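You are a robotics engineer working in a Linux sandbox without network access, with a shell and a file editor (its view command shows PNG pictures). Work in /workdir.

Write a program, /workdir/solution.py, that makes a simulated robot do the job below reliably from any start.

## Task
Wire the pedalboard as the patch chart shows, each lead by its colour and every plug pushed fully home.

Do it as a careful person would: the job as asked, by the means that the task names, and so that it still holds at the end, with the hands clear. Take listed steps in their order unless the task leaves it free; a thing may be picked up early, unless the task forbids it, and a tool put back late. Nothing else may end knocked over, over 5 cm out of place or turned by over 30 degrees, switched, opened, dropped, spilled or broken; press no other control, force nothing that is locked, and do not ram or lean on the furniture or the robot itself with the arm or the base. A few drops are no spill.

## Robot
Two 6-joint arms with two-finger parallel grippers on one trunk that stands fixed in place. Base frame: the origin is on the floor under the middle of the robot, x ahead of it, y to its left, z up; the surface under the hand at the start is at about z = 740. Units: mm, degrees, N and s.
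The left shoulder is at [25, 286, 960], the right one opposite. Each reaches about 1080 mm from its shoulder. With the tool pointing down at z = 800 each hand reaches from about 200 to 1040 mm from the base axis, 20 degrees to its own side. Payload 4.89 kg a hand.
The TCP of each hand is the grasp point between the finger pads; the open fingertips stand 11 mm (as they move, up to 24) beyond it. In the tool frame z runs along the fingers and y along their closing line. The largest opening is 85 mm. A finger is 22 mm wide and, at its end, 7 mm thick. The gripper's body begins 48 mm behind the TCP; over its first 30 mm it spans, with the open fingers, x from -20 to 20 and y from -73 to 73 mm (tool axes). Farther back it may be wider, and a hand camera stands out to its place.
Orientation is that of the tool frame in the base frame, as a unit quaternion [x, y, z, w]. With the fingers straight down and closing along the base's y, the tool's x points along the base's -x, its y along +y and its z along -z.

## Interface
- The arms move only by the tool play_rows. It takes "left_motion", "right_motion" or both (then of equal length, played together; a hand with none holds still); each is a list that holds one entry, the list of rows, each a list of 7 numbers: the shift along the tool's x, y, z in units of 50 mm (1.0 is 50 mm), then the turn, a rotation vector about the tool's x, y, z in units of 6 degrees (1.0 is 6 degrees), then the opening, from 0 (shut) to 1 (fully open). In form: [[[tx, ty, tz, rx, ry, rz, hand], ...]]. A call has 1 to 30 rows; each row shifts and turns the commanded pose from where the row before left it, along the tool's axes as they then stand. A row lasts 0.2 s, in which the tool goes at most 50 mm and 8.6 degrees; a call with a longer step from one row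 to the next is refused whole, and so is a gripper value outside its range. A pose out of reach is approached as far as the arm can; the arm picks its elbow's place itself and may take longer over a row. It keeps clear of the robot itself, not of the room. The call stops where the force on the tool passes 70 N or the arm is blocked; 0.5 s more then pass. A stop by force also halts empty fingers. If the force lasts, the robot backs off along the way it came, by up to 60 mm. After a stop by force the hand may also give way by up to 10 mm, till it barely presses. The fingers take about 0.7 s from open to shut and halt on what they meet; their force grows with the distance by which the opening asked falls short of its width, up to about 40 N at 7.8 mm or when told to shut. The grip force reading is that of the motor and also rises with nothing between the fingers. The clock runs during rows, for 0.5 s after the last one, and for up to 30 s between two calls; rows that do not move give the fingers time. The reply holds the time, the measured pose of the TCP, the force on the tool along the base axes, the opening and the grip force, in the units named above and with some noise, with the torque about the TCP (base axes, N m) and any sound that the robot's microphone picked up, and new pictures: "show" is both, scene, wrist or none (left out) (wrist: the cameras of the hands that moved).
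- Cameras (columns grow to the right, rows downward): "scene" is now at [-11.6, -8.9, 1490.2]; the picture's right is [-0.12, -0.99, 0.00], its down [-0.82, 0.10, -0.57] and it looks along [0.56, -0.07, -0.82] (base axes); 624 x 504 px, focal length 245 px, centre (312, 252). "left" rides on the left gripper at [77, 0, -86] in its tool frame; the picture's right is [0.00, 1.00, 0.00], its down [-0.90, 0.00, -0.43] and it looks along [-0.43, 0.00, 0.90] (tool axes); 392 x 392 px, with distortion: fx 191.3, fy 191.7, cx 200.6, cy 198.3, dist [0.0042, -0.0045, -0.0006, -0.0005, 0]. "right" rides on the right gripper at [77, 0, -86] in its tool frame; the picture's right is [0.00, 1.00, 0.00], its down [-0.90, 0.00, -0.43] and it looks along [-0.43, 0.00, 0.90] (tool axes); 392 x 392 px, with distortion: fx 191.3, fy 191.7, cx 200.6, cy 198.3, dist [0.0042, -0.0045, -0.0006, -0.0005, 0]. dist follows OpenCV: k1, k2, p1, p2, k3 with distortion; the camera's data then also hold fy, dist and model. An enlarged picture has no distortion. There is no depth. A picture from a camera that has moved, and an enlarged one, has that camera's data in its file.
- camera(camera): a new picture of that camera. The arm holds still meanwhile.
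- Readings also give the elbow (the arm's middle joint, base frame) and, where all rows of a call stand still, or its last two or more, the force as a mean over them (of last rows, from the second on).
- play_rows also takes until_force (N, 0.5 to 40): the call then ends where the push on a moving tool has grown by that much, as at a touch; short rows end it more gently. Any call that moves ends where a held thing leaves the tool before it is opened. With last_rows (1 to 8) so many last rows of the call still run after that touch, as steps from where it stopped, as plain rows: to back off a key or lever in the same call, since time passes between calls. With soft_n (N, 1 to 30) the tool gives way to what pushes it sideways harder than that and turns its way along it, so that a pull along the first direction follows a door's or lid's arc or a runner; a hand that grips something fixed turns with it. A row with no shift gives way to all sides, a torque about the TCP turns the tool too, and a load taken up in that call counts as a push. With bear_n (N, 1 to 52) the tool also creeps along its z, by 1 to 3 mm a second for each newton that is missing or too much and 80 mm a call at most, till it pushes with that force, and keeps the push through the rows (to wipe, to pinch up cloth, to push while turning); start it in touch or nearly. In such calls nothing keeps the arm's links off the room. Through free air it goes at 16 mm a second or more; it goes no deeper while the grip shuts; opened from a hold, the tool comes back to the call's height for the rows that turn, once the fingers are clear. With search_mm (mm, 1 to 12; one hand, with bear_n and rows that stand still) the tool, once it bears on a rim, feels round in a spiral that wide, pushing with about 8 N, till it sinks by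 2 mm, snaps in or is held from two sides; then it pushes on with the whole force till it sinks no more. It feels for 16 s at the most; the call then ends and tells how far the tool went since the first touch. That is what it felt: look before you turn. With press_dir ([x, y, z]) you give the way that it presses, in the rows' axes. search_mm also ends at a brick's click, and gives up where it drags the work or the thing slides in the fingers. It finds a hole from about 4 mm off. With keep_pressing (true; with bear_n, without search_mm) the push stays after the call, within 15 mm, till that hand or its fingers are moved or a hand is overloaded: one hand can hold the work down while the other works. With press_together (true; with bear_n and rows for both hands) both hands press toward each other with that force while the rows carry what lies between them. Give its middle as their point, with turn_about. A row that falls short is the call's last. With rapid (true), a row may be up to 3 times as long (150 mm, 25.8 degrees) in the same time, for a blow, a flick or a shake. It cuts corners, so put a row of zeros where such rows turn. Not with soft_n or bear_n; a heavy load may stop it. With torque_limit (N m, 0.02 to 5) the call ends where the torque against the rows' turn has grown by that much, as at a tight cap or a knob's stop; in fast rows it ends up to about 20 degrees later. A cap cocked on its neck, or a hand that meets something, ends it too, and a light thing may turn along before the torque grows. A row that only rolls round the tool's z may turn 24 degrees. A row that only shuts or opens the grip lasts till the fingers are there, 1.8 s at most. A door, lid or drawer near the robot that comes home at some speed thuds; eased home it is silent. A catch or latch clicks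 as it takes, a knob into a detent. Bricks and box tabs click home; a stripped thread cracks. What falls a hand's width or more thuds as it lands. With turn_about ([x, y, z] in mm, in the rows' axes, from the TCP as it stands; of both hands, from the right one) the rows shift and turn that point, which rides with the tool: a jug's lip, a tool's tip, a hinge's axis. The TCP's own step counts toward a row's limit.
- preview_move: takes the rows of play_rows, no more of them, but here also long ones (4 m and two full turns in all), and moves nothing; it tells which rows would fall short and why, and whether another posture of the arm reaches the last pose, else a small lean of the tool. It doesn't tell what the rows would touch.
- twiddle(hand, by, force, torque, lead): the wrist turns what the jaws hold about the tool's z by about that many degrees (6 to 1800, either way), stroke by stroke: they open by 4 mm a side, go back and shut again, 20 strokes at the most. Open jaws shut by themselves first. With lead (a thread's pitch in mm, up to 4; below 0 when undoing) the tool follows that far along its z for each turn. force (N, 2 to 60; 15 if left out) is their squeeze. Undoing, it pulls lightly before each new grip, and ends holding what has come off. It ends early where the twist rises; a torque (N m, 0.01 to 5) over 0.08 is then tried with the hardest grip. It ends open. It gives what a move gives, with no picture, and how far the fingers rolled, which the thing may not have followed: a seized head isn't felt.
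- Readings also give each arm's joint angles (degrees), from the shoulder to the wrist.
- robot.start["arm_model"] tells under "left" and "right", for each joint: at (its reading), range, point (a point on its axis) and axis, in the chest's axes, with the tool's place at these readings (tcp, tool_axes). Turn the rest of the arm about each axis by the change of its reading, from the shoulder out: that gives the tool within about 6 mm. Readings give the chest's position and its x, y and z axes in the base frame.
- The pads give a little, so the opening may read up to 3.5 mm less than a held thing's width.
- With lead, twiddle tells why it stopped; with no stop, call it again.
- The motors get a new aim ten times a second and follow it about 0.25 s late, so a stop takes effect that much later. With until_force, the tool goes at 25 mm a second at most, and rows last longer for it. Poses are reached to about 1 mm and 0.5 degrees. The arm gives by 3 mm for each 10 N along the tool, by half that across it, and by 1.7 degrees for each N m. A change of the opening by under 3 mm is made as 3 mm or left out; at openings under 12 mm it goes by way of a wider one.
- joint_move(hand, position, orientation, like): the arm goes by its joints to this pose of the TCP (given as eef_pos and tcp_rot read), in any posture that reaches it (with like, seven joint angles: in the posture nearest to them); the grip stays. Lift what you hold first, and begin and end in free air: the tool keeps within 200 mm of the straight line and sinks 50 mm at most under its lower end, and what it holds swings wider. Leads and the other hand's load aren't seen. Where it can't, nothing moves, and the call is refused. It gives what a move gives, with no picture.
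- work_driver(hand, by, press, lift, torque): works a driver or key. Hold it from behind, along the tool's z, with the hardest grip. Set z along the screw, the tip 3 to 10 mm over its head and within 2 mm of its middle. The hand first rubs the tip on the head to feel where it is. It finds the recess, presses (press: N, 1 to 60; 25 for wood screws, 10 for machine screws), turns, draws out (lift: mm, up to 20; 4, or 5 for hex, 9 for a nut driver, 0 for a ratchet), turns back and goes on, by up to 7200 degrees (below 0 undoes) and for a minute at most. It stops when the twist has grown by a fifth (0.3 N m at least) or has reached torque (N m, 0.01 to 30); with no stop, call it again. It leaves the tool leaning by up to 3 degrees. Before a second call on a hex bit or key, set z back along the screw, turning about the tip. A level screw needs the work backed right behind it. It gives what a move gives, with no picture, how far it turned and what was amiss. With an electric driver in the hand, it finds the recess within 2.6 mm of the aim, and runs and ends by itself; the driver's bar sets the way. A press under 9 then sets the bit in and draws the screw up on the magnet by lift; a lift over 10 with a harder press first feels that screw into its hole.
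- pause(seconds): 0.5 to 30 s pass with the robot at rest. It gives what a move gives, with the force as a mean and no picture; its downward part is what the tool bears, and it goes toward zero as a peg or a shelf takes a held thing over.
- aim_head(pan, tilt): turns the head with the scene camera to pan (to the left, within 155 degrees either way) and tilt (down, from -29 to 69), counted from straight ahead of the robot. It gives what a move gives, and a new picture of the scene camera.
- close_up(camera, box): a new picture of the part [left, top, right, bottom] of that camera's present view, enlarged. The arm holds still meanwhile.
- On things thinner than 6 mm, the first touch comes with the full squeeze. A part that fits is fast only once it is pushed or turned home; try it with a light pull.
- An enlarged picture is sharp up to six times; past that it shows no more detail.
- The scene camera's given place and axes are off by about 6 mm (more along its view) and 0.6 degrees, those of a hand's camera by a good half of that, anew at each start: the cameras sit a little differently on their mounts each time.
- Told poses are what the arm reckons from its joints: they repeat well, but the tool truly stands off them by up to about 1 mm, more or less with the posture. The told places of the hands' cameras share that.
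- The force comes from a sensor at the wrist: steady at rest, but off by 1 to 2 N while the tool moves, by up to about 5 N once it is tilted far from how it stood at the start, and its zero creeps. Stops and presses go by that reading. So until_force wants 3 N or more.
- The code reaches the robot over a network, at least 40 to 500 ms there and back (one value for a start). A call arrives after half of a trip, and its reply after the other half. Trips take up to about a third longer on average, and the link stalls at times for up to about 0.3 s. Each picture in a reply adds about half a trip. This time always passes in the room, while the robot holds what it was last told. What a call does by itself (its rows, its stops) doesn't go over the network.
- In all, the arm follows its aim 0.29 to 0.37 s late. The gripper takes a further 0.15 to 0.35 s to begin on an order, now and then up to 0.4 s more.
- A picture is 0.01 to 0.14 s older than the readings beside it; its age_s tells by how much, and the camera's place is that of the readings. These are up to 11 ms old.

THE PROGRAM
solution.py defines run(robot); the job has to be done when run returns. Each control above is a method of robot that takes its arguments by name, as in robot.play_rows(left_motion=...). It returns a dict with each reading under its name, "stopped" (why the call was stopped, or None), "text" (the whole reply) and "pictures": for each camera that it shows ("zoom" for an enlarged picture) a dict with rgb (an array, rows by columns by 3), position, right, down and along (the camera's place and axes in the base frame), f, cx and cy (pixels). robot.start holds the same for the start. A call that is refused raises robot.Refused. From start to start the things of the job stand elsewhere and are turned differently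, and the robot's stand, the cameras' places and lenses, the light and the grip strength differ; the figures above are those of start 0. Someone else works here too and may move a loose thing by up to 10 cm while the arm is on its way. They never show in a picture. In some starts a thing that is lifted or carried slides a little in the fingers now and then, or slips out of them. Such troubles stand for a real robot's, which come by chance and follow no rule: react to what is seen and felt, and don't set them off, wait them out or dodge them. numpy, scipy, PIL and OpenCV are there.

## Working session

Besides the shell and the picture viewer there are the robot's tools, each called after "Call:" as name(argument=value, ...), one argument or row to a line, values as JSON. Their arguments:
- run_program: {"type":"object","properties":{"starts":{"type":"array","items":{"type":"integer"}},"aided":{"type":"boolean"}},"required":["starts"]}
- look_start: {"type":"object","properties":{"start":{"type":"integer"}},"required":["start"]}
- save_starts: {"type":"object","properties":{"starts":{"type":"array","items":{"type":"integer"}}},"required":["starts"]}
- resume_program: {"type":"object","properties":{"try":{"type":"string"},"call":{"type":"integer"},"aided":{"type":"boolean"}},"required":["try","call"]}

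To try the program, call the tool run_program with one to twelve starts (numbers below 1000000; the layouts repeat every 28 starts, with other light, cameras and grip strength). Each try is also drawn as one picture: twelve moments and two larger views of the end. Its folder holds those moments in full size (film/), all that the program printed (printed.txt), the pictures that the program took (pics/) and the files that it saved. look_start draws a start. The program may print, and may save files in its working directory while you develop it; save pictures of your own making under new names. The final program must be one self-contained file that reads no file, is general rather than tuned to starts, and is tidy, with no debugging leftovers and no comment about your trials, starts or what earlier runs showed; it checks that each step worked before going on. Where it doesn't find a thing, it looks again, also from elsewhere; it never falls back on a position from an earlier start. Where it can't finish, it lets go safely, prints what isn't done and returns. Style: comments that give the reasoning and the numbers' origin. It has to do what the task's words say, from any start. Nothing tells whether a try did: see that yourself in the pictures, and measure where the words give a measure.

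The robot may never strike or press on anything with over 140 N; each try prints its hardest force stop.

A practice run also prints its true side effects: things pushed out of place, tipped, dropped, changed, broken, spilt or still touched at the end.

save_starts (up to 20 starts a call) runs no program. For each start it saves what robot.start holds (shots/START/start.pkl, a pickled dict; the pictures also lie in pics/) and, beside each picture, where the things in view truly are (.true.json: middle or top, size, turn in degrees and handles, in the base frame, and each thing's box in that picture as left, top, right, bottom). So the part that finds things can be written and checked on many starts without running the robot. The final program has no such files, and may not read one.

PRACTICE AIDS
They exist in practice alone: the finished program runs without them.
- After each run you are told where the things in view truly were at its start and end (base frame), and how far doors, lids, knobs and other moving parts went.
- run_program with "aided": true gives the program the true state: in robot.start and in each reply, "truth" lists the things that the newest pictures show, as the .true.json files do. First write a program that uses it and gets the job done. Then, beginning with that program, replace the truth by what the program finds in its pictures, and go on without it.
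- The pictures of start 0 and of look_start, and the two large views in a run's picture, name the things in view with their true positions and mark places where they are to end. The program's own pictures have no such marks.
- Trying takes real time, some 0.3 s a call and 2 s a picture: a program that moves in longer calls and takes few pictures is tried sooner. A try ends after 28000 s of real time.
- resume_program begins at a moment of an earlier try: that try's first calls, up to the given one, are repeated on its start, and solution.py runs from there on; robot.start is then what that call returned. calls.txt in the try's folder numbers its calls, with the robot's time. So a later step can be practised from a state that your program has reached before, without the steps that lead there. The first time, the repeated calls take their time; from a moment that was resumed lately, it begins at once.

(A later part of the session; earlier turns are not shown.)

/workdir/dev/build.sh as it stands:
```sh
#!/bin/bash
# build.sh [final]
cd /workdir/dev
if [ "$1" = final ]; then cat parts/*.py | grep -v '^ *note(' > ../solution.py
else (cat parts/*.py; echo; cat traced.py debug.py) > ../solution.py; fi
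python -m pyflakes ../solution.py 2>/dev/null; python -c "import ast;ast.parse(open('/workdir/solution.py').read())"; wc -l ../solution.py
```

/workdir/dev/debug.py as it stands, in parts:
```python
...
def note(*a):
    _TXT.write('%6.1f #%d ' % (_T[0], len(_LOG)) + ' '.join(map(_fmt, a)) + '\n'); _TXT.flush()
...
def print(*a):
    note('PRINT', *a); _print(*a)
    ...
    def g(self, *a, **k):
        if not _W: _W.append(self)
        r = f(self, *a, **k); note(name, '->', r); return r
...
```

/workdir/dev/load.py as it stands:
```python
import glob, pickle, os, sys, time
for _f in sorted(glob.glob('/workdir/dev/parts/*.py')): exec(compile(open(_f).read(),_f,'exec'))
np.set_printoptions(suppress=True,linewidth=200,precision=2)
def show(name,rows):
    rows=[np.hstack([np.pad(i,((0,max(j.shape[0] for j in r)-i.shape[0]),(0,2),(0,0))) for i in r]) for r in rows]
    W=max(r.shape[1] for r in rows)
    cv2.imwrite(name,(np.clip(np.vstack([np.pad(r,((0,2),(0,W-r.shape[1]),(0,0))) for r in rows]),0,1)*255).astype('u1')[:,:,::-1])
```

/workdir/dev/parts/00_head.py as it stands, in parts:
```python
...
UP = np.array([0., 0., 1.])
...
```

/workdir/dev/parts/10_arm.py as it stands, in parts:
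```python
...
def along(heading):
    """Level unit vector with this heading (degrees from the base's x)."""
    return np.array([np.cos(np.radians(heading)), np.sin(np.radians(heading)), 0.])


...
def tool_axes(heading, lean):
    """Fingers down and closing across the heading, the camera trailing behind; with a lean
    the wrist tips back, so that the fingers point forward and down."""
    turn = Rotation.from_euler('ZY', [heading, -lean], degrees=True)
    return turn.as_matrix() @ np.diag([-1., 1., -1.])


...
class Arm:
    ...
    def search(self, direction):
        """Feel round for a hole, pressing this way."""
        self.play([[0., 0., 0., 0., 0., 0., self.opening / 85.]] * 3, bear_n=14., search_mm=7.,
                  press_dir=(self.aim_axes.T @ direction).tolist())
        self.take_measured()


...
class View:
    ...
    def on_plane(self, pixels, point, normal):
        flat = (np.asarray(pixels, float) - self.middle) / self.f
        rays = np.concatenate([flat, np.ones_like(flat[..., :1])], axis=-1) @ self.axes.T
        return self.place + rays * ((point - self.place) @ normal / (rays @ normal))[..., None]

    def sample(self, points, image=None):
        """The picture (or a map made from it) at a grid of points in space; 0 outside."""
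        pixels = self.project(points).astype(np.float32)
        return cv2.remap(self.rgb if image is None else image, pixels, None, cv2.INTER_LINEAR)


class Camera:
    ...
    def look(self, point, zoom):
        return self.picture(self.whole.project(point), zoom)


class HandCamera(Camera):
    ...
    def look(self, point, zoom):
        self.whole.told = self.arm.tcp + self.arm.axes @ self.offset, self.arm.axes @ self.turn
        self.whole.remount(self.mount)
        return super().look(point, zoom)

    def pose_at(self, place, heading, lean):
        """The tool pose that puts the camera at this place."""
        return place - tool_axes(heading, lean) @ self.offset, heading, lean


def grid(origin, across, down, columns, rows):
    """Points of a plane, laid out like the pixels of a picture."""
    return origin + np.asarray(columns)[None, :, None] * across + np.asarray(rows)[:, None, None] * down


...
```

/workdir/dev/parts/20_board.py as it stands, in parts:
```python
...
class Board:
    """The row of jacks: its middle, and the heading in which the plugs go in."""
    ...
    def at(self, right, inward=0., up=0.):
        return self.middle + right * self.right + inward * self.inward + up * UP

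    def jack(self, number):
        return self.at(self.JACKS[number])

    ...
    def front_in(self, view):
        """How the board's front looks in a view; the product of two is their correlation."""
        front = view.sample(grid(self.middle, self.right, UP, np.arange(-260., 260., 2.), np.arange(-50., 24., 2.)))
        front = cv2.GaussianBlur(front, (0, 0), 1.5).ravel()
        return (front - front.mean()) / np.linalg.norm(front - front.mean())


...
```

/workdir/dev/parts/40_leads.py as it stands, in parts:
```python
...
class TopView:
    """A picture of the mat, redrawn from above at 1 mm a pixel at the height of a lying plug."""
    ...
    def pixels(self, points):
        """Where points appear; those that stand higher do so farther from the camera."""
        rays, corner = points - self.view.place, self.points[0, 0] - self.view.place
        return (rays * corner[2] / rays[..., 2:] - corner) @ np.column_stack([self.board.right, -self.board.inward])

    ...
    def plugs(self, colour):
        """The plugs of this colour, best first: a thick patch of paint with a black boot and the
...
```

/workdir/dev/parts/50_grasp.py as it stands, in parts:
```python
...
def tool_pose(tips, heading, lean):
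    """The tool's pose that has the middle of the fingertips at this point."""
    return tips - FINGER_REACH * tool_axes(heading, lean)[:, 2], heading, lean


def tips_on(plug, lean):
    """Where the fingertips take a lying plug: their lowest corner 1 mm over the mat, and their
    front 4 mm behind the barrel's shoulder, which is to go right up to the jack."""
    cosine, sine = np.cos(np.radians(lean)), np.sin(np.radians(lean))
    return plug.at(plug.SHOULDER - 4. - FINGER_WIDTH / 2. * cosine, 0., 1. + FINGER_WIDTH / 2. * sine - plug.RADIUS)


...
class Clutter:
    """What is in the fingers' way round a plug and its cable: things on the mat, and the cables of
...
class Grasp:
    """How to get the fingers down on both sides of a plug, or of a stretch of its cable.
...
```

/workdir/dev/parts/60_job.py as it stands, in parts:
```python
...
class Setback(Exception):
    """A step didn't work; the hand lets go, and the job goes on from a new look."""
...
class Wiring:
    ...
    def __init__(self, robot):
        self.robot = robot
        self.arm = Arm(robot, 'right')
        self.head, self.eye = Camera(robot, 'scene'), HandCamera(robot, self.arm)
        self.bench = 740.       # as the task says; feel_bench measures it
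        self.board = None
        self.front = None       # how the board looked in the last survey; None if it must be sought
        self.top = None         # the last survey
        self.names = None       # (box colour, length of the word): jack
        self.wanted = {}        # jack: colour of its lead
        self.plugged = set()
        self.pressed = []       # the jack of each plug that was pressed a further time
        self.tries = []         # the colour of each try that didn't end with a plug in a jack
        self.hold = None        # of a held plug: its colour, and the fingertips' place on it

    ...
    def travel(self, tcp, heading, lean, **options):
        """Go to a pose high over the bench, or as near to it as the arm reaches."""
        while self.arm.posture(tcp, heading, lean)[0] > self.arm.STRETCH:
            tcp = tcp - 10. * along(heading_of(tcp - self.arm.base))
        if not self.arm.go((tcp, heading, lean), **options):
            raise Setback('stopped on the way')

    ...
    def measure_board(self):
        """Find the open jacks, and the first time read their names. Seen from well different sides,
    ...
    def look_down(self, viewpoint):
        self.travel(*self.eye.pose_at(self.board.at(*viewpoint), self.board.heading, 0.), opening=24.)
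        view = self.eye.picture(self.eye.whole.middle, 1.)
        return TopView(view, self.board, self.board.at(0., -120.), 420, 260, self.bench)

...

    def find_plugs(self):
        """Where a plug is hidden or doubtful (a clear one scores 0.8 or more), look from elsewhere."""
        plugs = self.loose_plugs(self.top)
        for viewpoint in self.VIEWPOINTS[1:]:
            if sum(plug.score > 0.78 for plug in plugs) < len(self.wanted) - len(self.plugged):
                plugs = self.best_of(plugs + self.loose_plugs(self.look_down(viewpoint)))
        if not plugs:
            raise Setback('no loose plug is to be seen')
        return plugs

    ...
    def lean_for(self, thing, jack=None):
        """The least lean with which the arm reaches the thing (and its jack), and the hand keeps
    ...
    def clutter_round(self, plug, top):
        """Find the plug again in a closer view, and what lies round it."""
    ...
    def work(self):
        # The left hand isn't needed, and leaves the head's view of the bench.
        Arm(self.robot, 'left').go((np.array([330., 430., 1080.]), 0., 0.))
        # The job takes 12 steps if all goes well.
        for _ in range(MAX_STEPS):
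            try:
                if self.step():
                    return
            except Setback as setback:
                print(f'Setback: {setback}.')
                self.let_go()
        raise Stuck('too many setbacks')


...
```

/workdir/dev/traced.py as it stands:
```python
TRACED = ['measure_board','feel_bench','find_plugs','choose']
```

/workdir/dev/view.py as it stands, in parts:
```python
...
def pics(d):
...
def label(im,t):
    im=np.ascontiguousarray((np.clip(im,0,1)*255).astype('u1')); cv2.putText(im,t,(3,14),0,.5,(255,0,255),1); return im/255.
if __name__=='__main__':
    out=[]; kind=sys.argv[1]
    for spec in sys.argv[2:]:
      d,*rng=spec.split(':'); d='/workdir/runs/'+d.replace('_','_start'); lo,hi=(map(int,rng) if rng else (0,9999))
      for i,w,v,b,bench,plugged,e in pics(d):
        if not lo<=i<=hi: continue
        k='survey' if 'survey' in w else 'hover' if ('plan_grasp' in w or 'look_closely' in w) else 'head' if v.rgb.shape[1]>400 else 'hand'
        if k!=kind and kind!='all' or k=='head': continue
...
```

```bash
cd /workdir/dev; cat > sub.py <<'EOF'
def sub(f,a,b):
    f='/workdir/dev/parts/'+f+'.py' if '.' not in f else f
    s=open(f).read(); assert s.count(a)==1,(f,a,s.count(a)); open(f,'w').write(s.replace(a,b))
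EOF
python - <<'EOF'
from sub import sub
J='60_job'
sub(J,"((self.GIVE, 24.), (12., 32.))","((self.GIVE, 24.), (2. * self.GIVE, 30.))")
sub(J,'''        if not holes:
            self.front = None if self.tries.count(self.wanted[jack]) % 2 else self.front
            raise Setback('the jack is not to be seen')
        right, inward, _ = min(holes, key=np.linalg.norm)
''','''        # Either the board has been moved, or, if it happens again, a cable hides the jack.
        if not holes and self.wanted[jack] not in self.tries:
            self.front = None
            raise Setback('the jack is not to be seen')
        right, inward, _ = min(holes, key=np.linalg.norm, default=np.zeros(3))
''')
sub(J,'''    def look_closely(self, plug, jack):
        """Look at the plug from where the hand will come down."""
        for _ in range(3):
            lean = self.lean_for(plug, jack)
            tcp, heading, lean = tool_pose(tips_on(plug, lean or 0.), self.board.heading if lean is None else plug.heading, lean or 0.)
            self.travel(tcp - 150. * tool_axes(heading, lean)[:, 2], heading, lean, opening=24.)
            view = self.eye.look(plug.at(-15.), 1.8)
            clutter = self.clutter_round(plug, TopView(view, self.board, plug.middle, 110, 110, self.bench))
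''','''    def look_over(self, plug):
        """Look at the plug and its cable, wherever it lies and however it is turned."""
        board, middle = self.board, plug.at(-60.)
        self.travel(*self.eye.pose_at(middle + 290. * UP - 100. * board.inward, board.heading, 15.), opening=85.)
        return self.clutter_round(plug, TopView(self.eye.look(middle, 1.6), board, middle, 160, 160, self.bench))

    def hover(self, plug, lean):
        """Look at the plug from where the hand will come down."""
        tcp, heading, lean = tool_pose(tips_on(plug, lean), plug.heading, lean)
        self.travel(tcp - 150. * tool_axes(heading, lean)[:, 2], heading, lean, opening=24.)
        view = self.eye.look(plug.at(-15.), 1.8)
        return self.clutter_round(plug, TopView(view, self.board, plug.middle, 110, 110, self.bench))

    def look_closely(self, plug, jack):
        """Look again till two views agree on the plug."""
        for _ in range(3):
            lean = self.lean_for(plug, jack)
            clutter = self.look_over(plug) if lean is None else self.hover(plug, lean)
''')
sub(J,'''        board, arm = self.board, self.arm
        middle = plug.at(-70.)
        self.travel(*self.eye.pose_at(middle + 300. * UP - 30. * board.inward, board.heading, 0.))
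        clutter = self.clutter_round(plug, TopView(self.eye.look(middle, 1.5), board, middle, 160, 160, self.bench))
        plug, grasps''','''        arm, clutter = self.arm, self.look_over(plug)
        plug, grasps''')
EOF
sed -i "s/('plan_grasp' in w or 'look_closely' in w)/('plan_grasp' in w or 'hover' in w or 'look_over' in w)/; s/k='survey' if 'survey' in w else/k='survey' if ('look_down' in w or w[:3]==['picture','survey','work'] or w[:2]==['picture','survey']) else/" view.py
cat > t_like.py <<'EOF'
exec(open("view.py").read().split("if __name__")[0])
rng=np.random.default_rng(0)
for d in sys.argv[1:]:
    d='/workdir/runs/'+d.replace('_','_start'); last=None; same=[]; moved={5:[],10:[],20:[],40:[],100:[]}
    for i,w,v,b,bench,plugged,e in pics(d):
        if 'survey' not in w: continue
        f=b.front_in(v)
        if last is not None:
            same.append(last@f)
            for r in moved:
                for a in range(0,360,30): moved[r].append(last@Board(b.middle+r*along(a),b.heading).front_in(v))
        last=f
    print(d[-10:],np.round(same,3),{r:(round(float(np.median(x)),2),round(float(max(x)),2)) for r,x in moved.items()})
EOF
timeout 200 python t_like.py 009_0 009_1 009_3 009_8
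cat > t_clut.py <<'EOF'
exec(open("view.py").read().split("if __name__")[0])
out=[]
for d in sys.argv[1:]:
    d='/workdir/runs/'+d.replace('_','_start')
    for i,w,v,b,bench,plugged,e in pics(d):
        if not ('plan_grasp' in w or 'hover' in w or 'look_over' in w): continue
        c=v.on_plane(np.array(v.rgb.shape[1::-1])/2,np.array([0,0,bench+7]),UP)
        top=TopView(v,b,c,110,110,bench)
        pl=[p for col in top.paint for p in top.plugs(col)]
        if not pl: continue
        p=min(pl,key=lambda p:np.linalg.norm(p.at(-15)-c)); pl.remove(p)
        W={2:'red',6:'red',7:'yellow',8:'yellow',9:'blue',4:'blue',5:'white',0:'white',1:'orange',3:'orange'}
        t=time.time(); cl=Clutter(top,p,pl,{W[j] for j in plugged},plugged); g=Grasp(cl,p,0.)
        im=np.ascontiguousarray(top.rgb.copy())
        for s in cl.cable: cv2.circle(im,tuple(np.round(top.pixels(s.middle+4*UP)).astype(int)),1,(0,0,0),-1)
        out.append(label(im,'%d r%.0f %s %s'%(i,g.room,'E' if g.entry is not None else '','cov' if cl.pin_covered else '')))
show('t.png',[out[i:i+8] for i in range(0,len(out),8)])
EOF
timeout 300 python t_clut.py 009_0 009_1 009_3 009_8
```

```text
009_start0 [1.   0.89 1.   0.92 0.94 0.94 0.96 0.96 0.97 0.96 1.   0.89 0.9 ] {5: (0.84, 0.93), 10: (0.61, 0.79), 20: (0.27, 0.63), 40: (0.11, 0.38), 100: (0.02, 0.43)}
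009_start1 [0.99 0.82 0.99 1.   0.89 0.99 0.99 0.94 1.  ] {5: (0.78, 0.92), 10: (0.54, 0.77), 20: (0.23, 0.6), 40: (0.08, 0.3), 100: (0.02, 0.38)}
009_start3 [0.99 0.77 0.9  0.93 1.   1.   0.95 1.   1.  ] {5: (0.84, 0.94), 10: (0.59, 0.81), 20: (0.22, 0.67), 40: (0.1, 0.37), 100: (0.02, 0.51)}
009_start8 [0.99 0.83 0.88 0.91 0.96 0.93 0.94 0.96 0.95 1.   0.88 1.   0.88 1.  ] {5: (0.81, 0.94), 10: (0.55, 0.8), 20: (0.18, 0.63), 40: (0.11, 0.34), 100: (0.03, 0.45)}
```

View /workdir/dev/t.png

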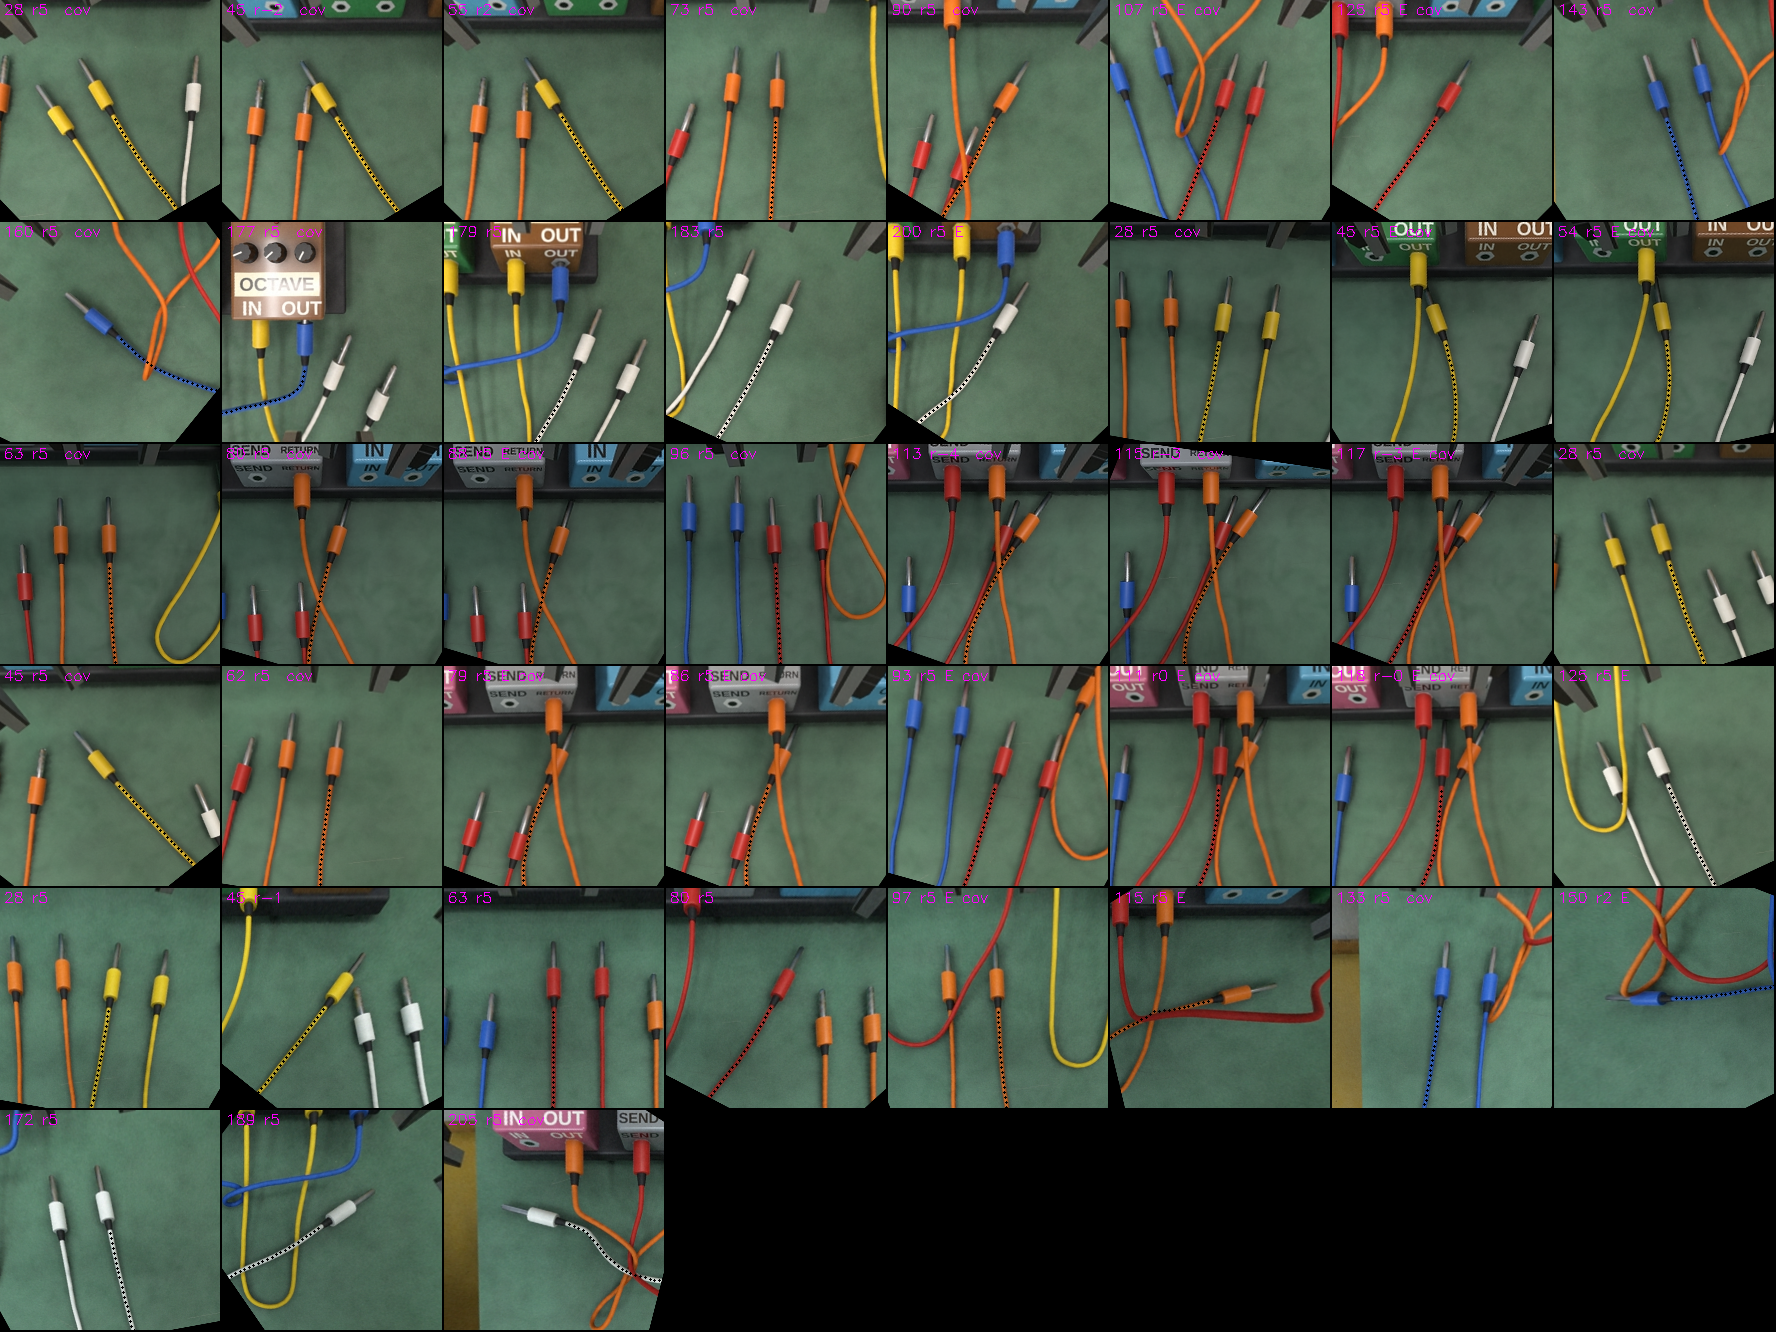

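```bash
cd /workdir/dev; python - <<'EOF'
from sub import sub
sub('50_grasp','''        over_pin = np.vstack([plug.at(np.arange(16., 45., 3.), 0., up) for up in np.arange(0., 41., 5.)])
        self.pin_covered = top.sample(np.any(list(cables.values()), axis=0), over_pin).max() > 0.5
''','''        over_pin = plug.at(*np.array(list(itertools.product(np.arange(16., 45., 3.), (-7., 7.), (0., 20., 40.)))).T)
        self.pin_covered = top.sample(np.any(list(cables.values()), axis=0) & ~own, over_pin).max() > 0.5
''')
sub('20_board','''        """How the board's front looks in a view; the product of two is their correlation."""
        front = view.sample(grid(self.middle, self.right, UP, np.arange(-260., 260., 2.), np.arange(-50., 24., 2.)))
        front = cv2.GaussianBlur(front, (0, 0), 1.5).ravel()
        return (front - front.mean()) / np.linalg.norm(front - front.mean())
''','''        """How the board's front looks in a view, whatever the exposure."""
        front = view.sample(grid(self.middle, self.right, UP, np.arange(-260., 260., 2.), np.arange(-50., 24., 2.)))
        return cv2.GaussianBlur(front, (0, 0), 1.) / np.median(front)
''')
EOF
cat > t_like.py <<'EOF'
exec(open("view.py").read().split("if __name__")[0])
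def ch(a,b): return float((np.abs(a-b).max(axis=2)>0.35).mean())
for d in sys.argv[1:]:
    d='/workdir/runs/'+d.replace('_','_start'); last=None; same=[]; moved={3:[],5:[],10:[],20:[],40:[],100:[]}
    for i,w,v,b,bench,plugged,e in pics(d):
        if 'survey' not in w: continue
        f=b.front_in(v)
        if last is not None:
            same.append(ch(last,f))
            for r in moved:
                for a in range(0,360,30): moved[r].append(ch(last,Board(b.middle+r*along(a),b.heading).front_in(v)))
        last=f
    print(d[-10:],np.round(same,3),{r:(round(float(np.median(x)),2),round(float(min(x)),2)) for r,x in moved.items()})
EOF
timeout 200 python t_like.py 009_0 009_1 009_3 009_8
```

```text
009_start0 [0.   0.04 0.   0.04 0.04 0.06 0.04 0.04 0.04 0.06 0.   0.03 0.07] {3: (0.22, 0.07), 5: (0.39, 0.18), 10: (0.59, 0.35), 20: (0.71, 0.58), 40: (0.79, 0.7), 100: (0.81, 0.67)}
009_start1 [0.   0.07 0.   0.   0.04 0.   0.   0.04 0.01] {3: (0.23, 0.07), 5: (0.43, 0.15), 10: (0.61, 0.36), 20: (0.71, 0.61), 40: (0.76, 0.67), 100: (0.77, 0.7)}
009_start3 [0.   0.3  0.04 0.04 0.   0.   0.04 0.   0.  ] {3: (0.18, 0.04), 5: (0.36, 0.14), 10: (0.55, 0.33), 20: (0.66, 0.51), 40: (0.73, 0.64), 100: (0.77, 0.66)}
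009_start8 [0.   0.15 0.04 0.17 0.03 0.04 0.04 0.03 0.06 0.   0.04 0.   0.06 0.  ] {3: (0.23, 0.04), 5: (0.39, 0.13), 10: (0.58, 0.31), 20: (0.71, 0.58), 40: (0.77, 0.67), 100: (0.78, 0.68)}
```

```bash
cd /workdir/dev; python - <<'EOF'
from sub import sub
sub('20_board','''    def front_in(self, view):
        """How the board's front looks in a view, whatever the exposure."""
        front = view.sample(grid(self.middle, self.right, UP, np.arange(-260., 260., 2.), np.arange(-50., 24., 2.)))
        return cv2.GaussianBlur(front, (0, 0), 1.) / np.median(front)
''','''    def has_moved(self, before, after):
        """Compare the board's front in two views from one place, whatever their exposure. A new
        plug changes a twentieth of it, a shift of 10 mm over a third."""
        points = grid(self.middle, self.right, UP, np.arange(-260., 260., 2.), np.arange(-50., 24., 2.))
        before, after = (cv2.GaussianBlur(view.sample(points), (0, 0), 1.) for view in (before, after))
        changed = np.abs(before / np.median(before) - after / np.median(after)).max(axis=2) > 0.35
        note('changed', 100. * changed.mean())
        return changed.mean() > 0.33
''')
J='60_job'
sub(J,"        self.front = None       # how the board looked in the last survey; None if it must be sought\n","        self.board_known = False\n")
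sub(J,'''        if self.front is not None:
            self.top = self.look_down(self.VIEWPOINTS[0])
            note('likeness', 100. * (self.front @ self.board.front_in(self.top.view)))
        if self.front is None or self.front @ self.board.front_in(self.top.view) < 0.85:
            self.measure_board()
            self.top = self.look_down(self.VIEWPOINTS[0])
        self.front = self.board.front_in(self.top.view)
''','''        if self.board_known:
            before, self.top = self.top, self.look_down(self.VIEWPOINTS[0])
            self.board_known = not self.board.has_moved(before.view, self.top.view)
        if not self.board_known:
            self.measure_board()
            self.top = self.look_down(self.VIEWPOINTS[0])
            self.board_known = True
''')
sub(J,"            self.front = None\n","            self.board_known = False\n")
EOF
echo "def note(*a): pass" >> load.py
./build.sh
cat > res.py <<'EOF'
# res.py RUN [starts]: the short story of each try
import sys,glob,re,os
for d in sorted(glob.glob('/workdir/runs/%s_start*'%sys.argv[1]),key=lambda d:int(d.split('start')[-1])):
    if sys.argv[2:] and d.split('start')[-1] not in sys.argv[2:]: continue
    print('==',os.path.basename(d)); line=''
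    if not os.path.exists(d+'/log.txt'): continue
    for l in open(d+'/log.txt'):
        m=re.match(r' *([0-9.]+) #(\d+) (.*)',l)
        if not m: print(l.rstrip()[:200]); continue
        t,n,s=m.groups(); w=s.split()
        if s.startswith('    ') or w[0] in('find_plugs','feel_bench'): continue
        if w[0]=='choose': print(line) if line else 0; line='#%s %s'%(n,s[10:].strip('()'))
        elif w[0]=='changed': line+=' ch%s'%w[1] if float(w[1])>20 else ''
        elif w[0]=='grasp':
            g=re.search(r'lean (\S+) room (\S+) .* entry (.*)\) covered (\w+)',s)
            line+=' | '+('L%s r%s%s%s'%(g[1],g[2],'' if g[3]=='None' else ' E',' cov' if g[4]=='True' else '') if g else 'nograsp')
        elif w[0]=='in': line+=' h'+(re.search(r'\[.*\]',s)[0].replace(' ',',').replace(',,',',').replace('[,','[') if '[' in s else 'None')
        elif w[0]=='jack': line+=' j(%s,%s)'%(w[3],w[4])
        elif w[0]=='push':
            if not (w[1]=='9.0' and w[2]=='True'): line+=' p%s%s%s d%s F%s'%(w[1][:-2],'' if w[2]=='True' else '!','S' if w[4]=='True' else '',w[6],w[8])
        elif w[0]=='check': print(line); line='#%s %s'%(n,s)
        else: line+=' <%s>'%s[:110].replace('PRINT ','').replace('Setback: ','!! ')
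    print(line,' t=',t)
EOF
```

```text
1366 ../solution.py
```

Call:
run_program(
  starts=[1,3,12,15,22,9],
  aided=true,
)

```text
start 1: the program ran to its end; ended at 552 s after 269 calls; force stops 0; side effects: none; picture: runs/011_start1/film.png
truly, at the start (base frame, mm): red patch lead middle [531.0, -112.0, 743.0]; red patch plug middle [594.0, -8.0, 747.0], turned -42.0 degrees; red patch plug middle [630.0, -40.0, 747.0], turned -42.0 degrees; yellow patch lead middle [671.0, -198.0, 743.0]; yellow patch plug middle [756.0, -110.0, 747.0], turned -56.0 degrees; yellow patch plug middle [783.0, -150.0, 747.0], turned -56.0 degrees; blue patch lead middle [482.0, -31.0, 743.0]; blue patch plug middle [552.0, 68.0, 747.0], turned -47.0 degrees; blue patch plug middle [585.0, 33.0, 747.0], turned -47.0 degrees; white patch lead middle [771.0, -290.0, 743.0]; white patch plug middle [868.0, -218.0, 747.0], turned -65.0 degrees; white patch plug middle [889.0, -261.0, 747.0], turned -65.0 degrees; orange patch lead middle [621.0, -136.0, 743.0]; orange patch plug middle [688.0, -34.0, 747.0], turned -45.0 degrees; orange patch plug middle [722.0, -68.0, 747.0], turned -45.0 degrees; pedalboard middle [819.0, 36.0, 780.0], turned -46.0 degrees
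truly, at the end (base frame, mm): red patch lead middle [692.0, -78.0, 764.0]; red patch plug middle [693.0, 67.0, 784.0], turned -43.0 degrees; red patch plug middle [832.0, -63.0, 784.0], turned -43.0 degrees; yellow patch lead middle [796.0, -187.0, 761.0]; yellow patch plug middle [859.0, -89.0, 784.0], turned -43.0 degrees; yellow patch plug middle [901.0, -128.0, 784.0], turned -43.0 degrees; blue patch lead middle [756.0, -118.0, 776.0]; blue patch plug middle [762.0, 2.0, 784.0], turned -43.0 degrees; blue patch plug middle [886.0, -175.0, 747.0], turned 113.0 degrees; white patch lead middle [647.0, -9.0, 783.0]; white patch plug middle [790.0, -24.0, 784.0], turned -44.0 degrees; white patch plug middle [624.0, 132.0, 784.0], turned -43.0 degrees; orange patch lead middle [676.0, -26.0, 778.0]; orange patch plug middle [652.0, 106.0, 784.0], turned -42.0 degrees; orange patch plug middle [721.0, 41.0, 784.0], turned -43.0 degrees; pedalboard middle [828.0, 44.0, 780.0], turned -43.0 degrees
Setback: stopped with the plug in hand.
Setback: the fingers shut to 5.9 mm.
Not done: a plug is not seen fully home, though it was pressed twice. Plugs left out: none.

start 3: the program ran to its end; ended at 552 s after 215 calls; force stops 0; side effects: none; picture: runs/011_start3/film.png
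truly, at the start (base frame, mm): red patch lead middle [538.0, -102.0, 743.0]; red patch plug middle [631.0, -23.0, 747.0], turned -61.0 degrees; red patch plug middle [654.0, -65.0, 747.0], turned -61.0 degrees; yellow patch lead middle [758.0, -263.0, 743.0]; yellow patch plug middle [791.0, -146.0, 747.0], turned -27.0 degrees; yellow patch plug middle [834.0, -168.0, 747.0], turned -27.0 degrees; blue patch lead middle [519.0, -17.0, 743.0]; blue patch plug middle [600.0, 74.0, 747.0], turned -53.0 degrees; blue patch plug middle [629.0, 35.0, 747.0], turned -53.0 degrees; white patch lead middle [807.0, -381.0, 743.0]; white patch plug middle [829.0, -261.0, 747.0], turned -22.0 degrees; white patch plug middle [873.0, -279.0, 747.0], turned -22.0 degrees; orange patch lead middle [621.0, -170.0, 743.0]; orange patch plug middle [702.0, -79.0, 747.0], turned -53.0 degrees; orange patch plug middle [731.0, -118.0, 747.0], turned -53.0 degrees; pedalboard middle [858.0, -8.0, 780.0], turned -45.0 degrees
truly, at the end (base frame, mm): red patch lead middle [715.0, -121.0, 761.0]; red patch plug middle [724.0, 19.0, 784.0], turned -45.0 degrees; red patch plug middle [859.0, -114.0, 784.0], turned -45.0 degrees; yellow patch lead middle [805.0, -188.0, 784.0]; yellow patch plug middle [886.0, -141.0, 784.0], turned -45.0 degrees; yellow patch plug middle [927.0, -181.0, 784.0], turned -45.0 degrees; blue patch lead middle [799.0, -188.0, 787.0]; blue patch plug middle [954.0, -208.0, 784.0], turned -45.0 degrees; blue patch plug middle [792.0, -47.0, 784.0], turned -45.0 degrees; white patch lead middle [691.0, -72.0, 783.0]; white patch plug middle [819.0, -74.0, 784.0], turned -44.0 degrees; white patch plug middle [657.0, 86.0, 784.0], turned -44.0 degrees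; orange patch lead middle [633.0, -51.0, 762.0]; orange patch plug middle [684.0, 60.0, 784.0], turned -45.0 degrees; orange patch plug middle [751.0, -7.0, 784.0], turned -44.0 degrees; pedalboard middle [858.0, -7.0, 780.0], turned -45.0 degrees
All leads are plugged as the chart shows, and seen fully home.

start 12: the program ran to its end; ended at 684 s after 341 calls; force stops 0; side effects: none; picture: runs/011_start12/film.png
truly, at the start (base frame, mm): red patch lead middle [550.0, 10.0, 743.0]; red patch plug middle [635.0, 96.0, 747.0], turned -56.0 degrees; red patch plug middle [662.0, 56.0, 747.0], turned -56.0 degrees; yellow patch lead middle [719.0, -190.0, 745.0]; yellow patch plug middle [741.0, -71.0, 747.0], turned -21.0 degrees; yellow patch plug middle [783.0, -87.0, 747.0], turned -25.0 degrees; blue patch lead middle [532.0, 158.0, 743.0]; blue patch plug middle [577.0, 271.0, 747.0], turned -33.0 degrees; blue patch plug middle [617.0, 244.0, 747.0], turned -33.0 degrees; white patch lead middle [763.0, -204.0, 748.0]; white patch plug middle [876.0, -165.0, 747.0], turned 113.0 degrees; white patch plug middle [875.0, -224.0, 748.0], turned 73.0 degrees; orange patch lead middle [617.0, -73.0, 743.0]; orange patch plug middle [688.0, 25.0, 747.0], turned -47.0 degrees; orange patch plug middle [721.0, -10.0, 747.0], turned -47.0 degrees; pedalboard middle [850.0, 86.0, 780.0], turned -47.0 degrees
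truly, at the end (base frame, mm): red patch lead middle [606.0, 59.0, 753.0]; red patch plug middle [722.0, 124.0, 784.0], turned -48.0 degrees; red patch plug middle [706.0, -3.0, 747.0], turned -100.0 degrees; yellow patch lead middle [799.0, -58.0, 780.0]; yellow patch plug middle [873.0, -46.0, 784.0], turned -49.0 degrees; yellow patch plug middle [911.0, -88.0, 784.0], turned -49.0 degrees; blue patch lead middle [843.0, -82.0, 792.0]; blue patch plug middle [785.0, 53.0, 784.0], turned -48.0 degrees; blue patch plug middle [937.0, -117.0, 784.0], turned 132.0 degrees; white patch lead middle [708.0, 54.0, 779.0]; white patch plug middle [810.0, 25.0, 784.0], turned 132.0 degrees; white patch plug middle [656.0, 192.0, 784.0], turned 132.0 degrees; orange patch lead middle [646.0, 44.0, 761.0]; orange patch plug middle [684.0, 166.0, 784.0], turned -48.0 degrees; orange patch plug middle [747.0, 95.0, 784.0], turned -48.0 degrees; pedalboard middle [853.0, 89.0, 780.0], turned -48.0 degrees
Setback: it shows in another place each time.
Setback: it shows in another place each time.
Setback: it shows in another place each time.
Setback: it shows in another place each time.
Setback: it is no longer where it was.
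Setback: it is no longer where it was.
Setback: it is no longer where it was.
Setback: it is no longer where it was.
Setback: it is no longer where it was.
Setback: it is no longer where it was.
Setback: it is no longer where it was.
Setback: it is no longer where it was.
Setback: it is no longer where it was.
Setback: stopped beside the plug.
Not done: too many setbacks. Plugs left out: red.

start 15: the program ran to its end; ended at 494 s after 230 calls; force stops 0; side effects: none; picture: runs/011_start15/film.png
truly, at the start (base frame, mm): red patch lead middle [579.0, -105.0, 743.0]; red patch plug middle [608.0, 13.0, 747.0], turned -25.0 degrees; red patch plug middle [651.0, -8.0, 747.0], turned -25.0 degrees; yellow patch lead middle [704.0, -194.0, 743.0]; yellow patch plug middle [779.0, -97.0, 747.0], turned -49.0 degrees; yellow patch plug middle [810.0, -134.0, 747.0], turned -49.0 degrees; blue patch lead middle [447.0, -8.0, 743.0]; blue patch plug middle [528.0, 83.0, 747.0], turned -53.0 degrees; blue patch plug middle [557.0, 44.0, 747.0], turned -53.0 degrees; white patch lead middle [963.0, -273.0, 743.0]; white patch plug middle [1038.0, -177.0, 747.0], turned -26.0 degrees; orange patch lead middle [648.0, -138.0, 743.0]; orange patch plug middle [709.0, -33.0, 747.0], turned -42.0 degrees; orange patch plug middle [745.0, -65.0, 747.0], turned -42.0 degrees; pointer knob middle [883.0, -473.0, 748.0], turned -15.0 degrees; power valve middle [935.0, -423.0, 790.0], turned -60.0 degrees
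truly, at the end (base frame, mm): red patch lead middle [656.0, -38.0, 765.0]; red patch plug middle [676.0, 91.0, 784.0], turned -46.0 degrees; red patch plug middle [808.0, -45.0, 784.0], turned -46.0 degrees; yellow patch lead middle [770.0, -173.0, 763.0]; yellow patch plug middle [835.0, -73.0, 784.0], turned -46.0 degrees; yellow patch plug middle [874.0, -114.0, 784.0], turned -46.0 degrees; blue patch lead middle [759.0, -119.0, 777.0]; blue patch plug middle [901.0, -141.0, 784.0], turned -46.0 degrees; blue patch plug middle [742.0, 23.0, 784.0], turned -46.0 degrees; white patch lead middle [624.0, 14.0, 781.0]; white patch plug middle [769.0, -4.0, 784.0], turned -46.0 degrees; white patch plug middle [610.0, 159.0, 784.0], turned -46.0 degrees; orange patch lead middle [614.0, 2.0, 764.0]; orange patch plug middle [637.0, 132.0, 784.0], turned -45.0 degrees; orange patch plug middle [702.0, 63.0, 784.0], turned -46.0 degrees; pedalboard middle [809.0, 61.0, 780.0], turned -46.0 degrees
All leads are plugged as the chart shows, and seen fully home.

start 22: the program ran to its end; ended at 899 s after 432 calls; force stops 0; side effects: none; picture: runs/011_start22/film.png
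truly, at the start (base frame, mm): red patch lead middle [594.0, -167.0, 747.0]; red patch plug middle [636.0, -56.0, 747.0], turned 164.0 degrees; red patch plug middle [675.0, -85.0, 748.0], turned 129.0 degrees; yellow patch lead middle [733.0, -350.0, 749.0]; yellow patch plug middle [772.0, -239.0, 747.0], turned 164.0 degrees; yellow patch plug middle [795.0, -252.0, 748.0], turned 140.0 degrees; blue patch lead middle [499.0, -123.0, 743.0]; blue patch plug middle [517.0, -3.0, 747.0], turned -20.0 degrees; blue patch plug middle [551.0, -16.0, 747.0], turned -15.0 degrees; white patch lead middle [722.0, -329.0, 746.0]; white patch plug middle [827.0, -287.0, 749.0], turned 121.0 degrees; white patch plug middle [841.0, -311.0, 747.0], turned 95.0 degrees; orange patch lead middle [608.0, -222.0, 743.0]; orange patch plug middle [677.0, -123.0, 747.0], turned -47.0 degrees; orange patch plug middle [710.0, -158.0, 747.0], turned -47.0 degrees; pedalboard middle [822.0, -30.0, 780.0], turned -47.0 degrees
truly, at the end (base frame, mm): red patch lead middle [672.0, -82.0, 770.0]; red patch plug middle [692.0, 10.0, 784.0], turned -46.0 degrees; red patch plug middle [818.0, -133.0, 784.0], turned 131.0 degrees; yellow patch lead middle [764.0, -229.0, 772.0]; yellow patch plug middle [842.0, -162.0, 784.0], turned 131.0 degrees; yellow patch plug middle [880.0, -204.0, 784.0], turned 131.0 degrees; blue patch lead middle [764.0, -204.0, 778.0]; blue patch plug middle [905.0, -233.0, 784.0], turned -49.0 degrees; blue patch plug middle [755.0, -62.0, 784.0], turned -48.0 degrees; white patch lead middle [711.0, -280.0, 754.0]; white patch plug middle [758.0, -218.0, 755.0], turned 133.0 degrees; white patch plug middle [797.0, -359.0, 747.0], turned 76.0 degrees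; orange patch lead middle [606.0, -65.0, 763.0]; orange patch plug middle [655.0, 53.0, 784.0], turned -48.0 degrees; orange patch plug middle [717.0, -19.0, 784.0], turned -49.0 degrees; pedalboard middle [824.0, -26.0, 780.0], turned -49.0 degrees
Setback: it did not go in.
Setback: it did not go in.
Setback: it did not go in.
Setback: it did not go in.
Setback: stopped beside the plug.
Setback: the pin did not find the hole.
Setback: stopped with the plug in hand.
Setback: it is no longer where it was.
Setback: it is no longer where it was.
Setback: it is no longer where it was.
Setback: it is no longer where it was.
Setback: it is no longer where it was.
Setback: it is no longer where it was.
Setback: it is no longer where it was.
Not done: too many setbacks. Plugs left out: white, white.

start 9: the program ran to its end; ended at 546 s after 285 calls; force stops 0; side effects: none; picture: runs/011_start9/film.png
truly, at the start (base frame, mm): red patch lead middle [509.0, -100.0, 743.0]; red patch plug middle [555.0, 12.0, 747.0], turned -33.0 degrees; red patch plug middle [595.0, -14.0, 747.0], turned -33.0 degrees; yellow patch lead middle [634.0, -220.0, 744.0]; yellow patch plug middle [709.0, -123.0, 747.0], turned -46.0 degrees; yellow patch plug middle [739.0, -160.0, 747.0], turned -52.0 degrees; blue patch lead middle [406.0, -29.0, 743.0]; blue patch plug middle [481.0, 65.0, 747.0], turned -50.0 degrees; blue patch plug middle [512.0, 29.0, 747.0], turned -50.0 degrees; white patch lead middle [664.0, -301.0, 743.0]; white patch plug middle [752.0, -217.0, 747.0], turned -57.0 degrees; white patch plug middle [778.0, -257.0, 747.0], turned -57.0 degrees; orange patch lead middle [597.0, -188.0, 744.0]; orange patch plug middle [630.0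, -74.0, 747.0], turned -26.0 degrees; orange patch plug middle [656.0, -84.0, 747.0], turned -22.0 degrees; pedalboard middle [734.0, 55.0, 780.0], turned -43.0 degrees
truly, at the end (base frame, mm): red patch lead middle [601.0, -48.0, 762.0]; red patch plug middle [611.0, 94.0, 784.0], turned -45.0 degrees; red patch plug middle [744.0, -41.0, 784.0], turned -46.0 degrees; yellow patch lead middle [695.0, -87.0, 773.0]; yellow patch plug middle [770.0, -68.0, 784.0], turned -46.0 degrees; yellow patch plug middle [810.0, -109.0, 784.0], turned -46.0 degrees; blue patch lead middle [693.0, -118.0, 779.0]; blue patch plug middle [837.0, -136.0, 784.0], turned -46.0 degrees; blue patch plug middle [677.0, 26.0, 784.0], turned -45.0 degrees; white patch lead middle [561.0, 17.0, 782.0]; white patch plug middle [704.0, -1.0, 784.0], turned -46.0 degrees; white patch plug middle [544.0, 162.0, 784.0], turned -45.0 degrees; orange patch lead middle [578.0, 6.0, 768.0]; orange patch plug middle [571.0, 135.0, 784.0], turned -45.0 degrees; orange patch plug middle [637.0, 67.0, 784.0], turned -45.0 degrees; pedalboard middle [744.0, 65.0, 780.0], turned -46.0 degrees
All leads are plugged as the chart shows, and seen fully home.
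```

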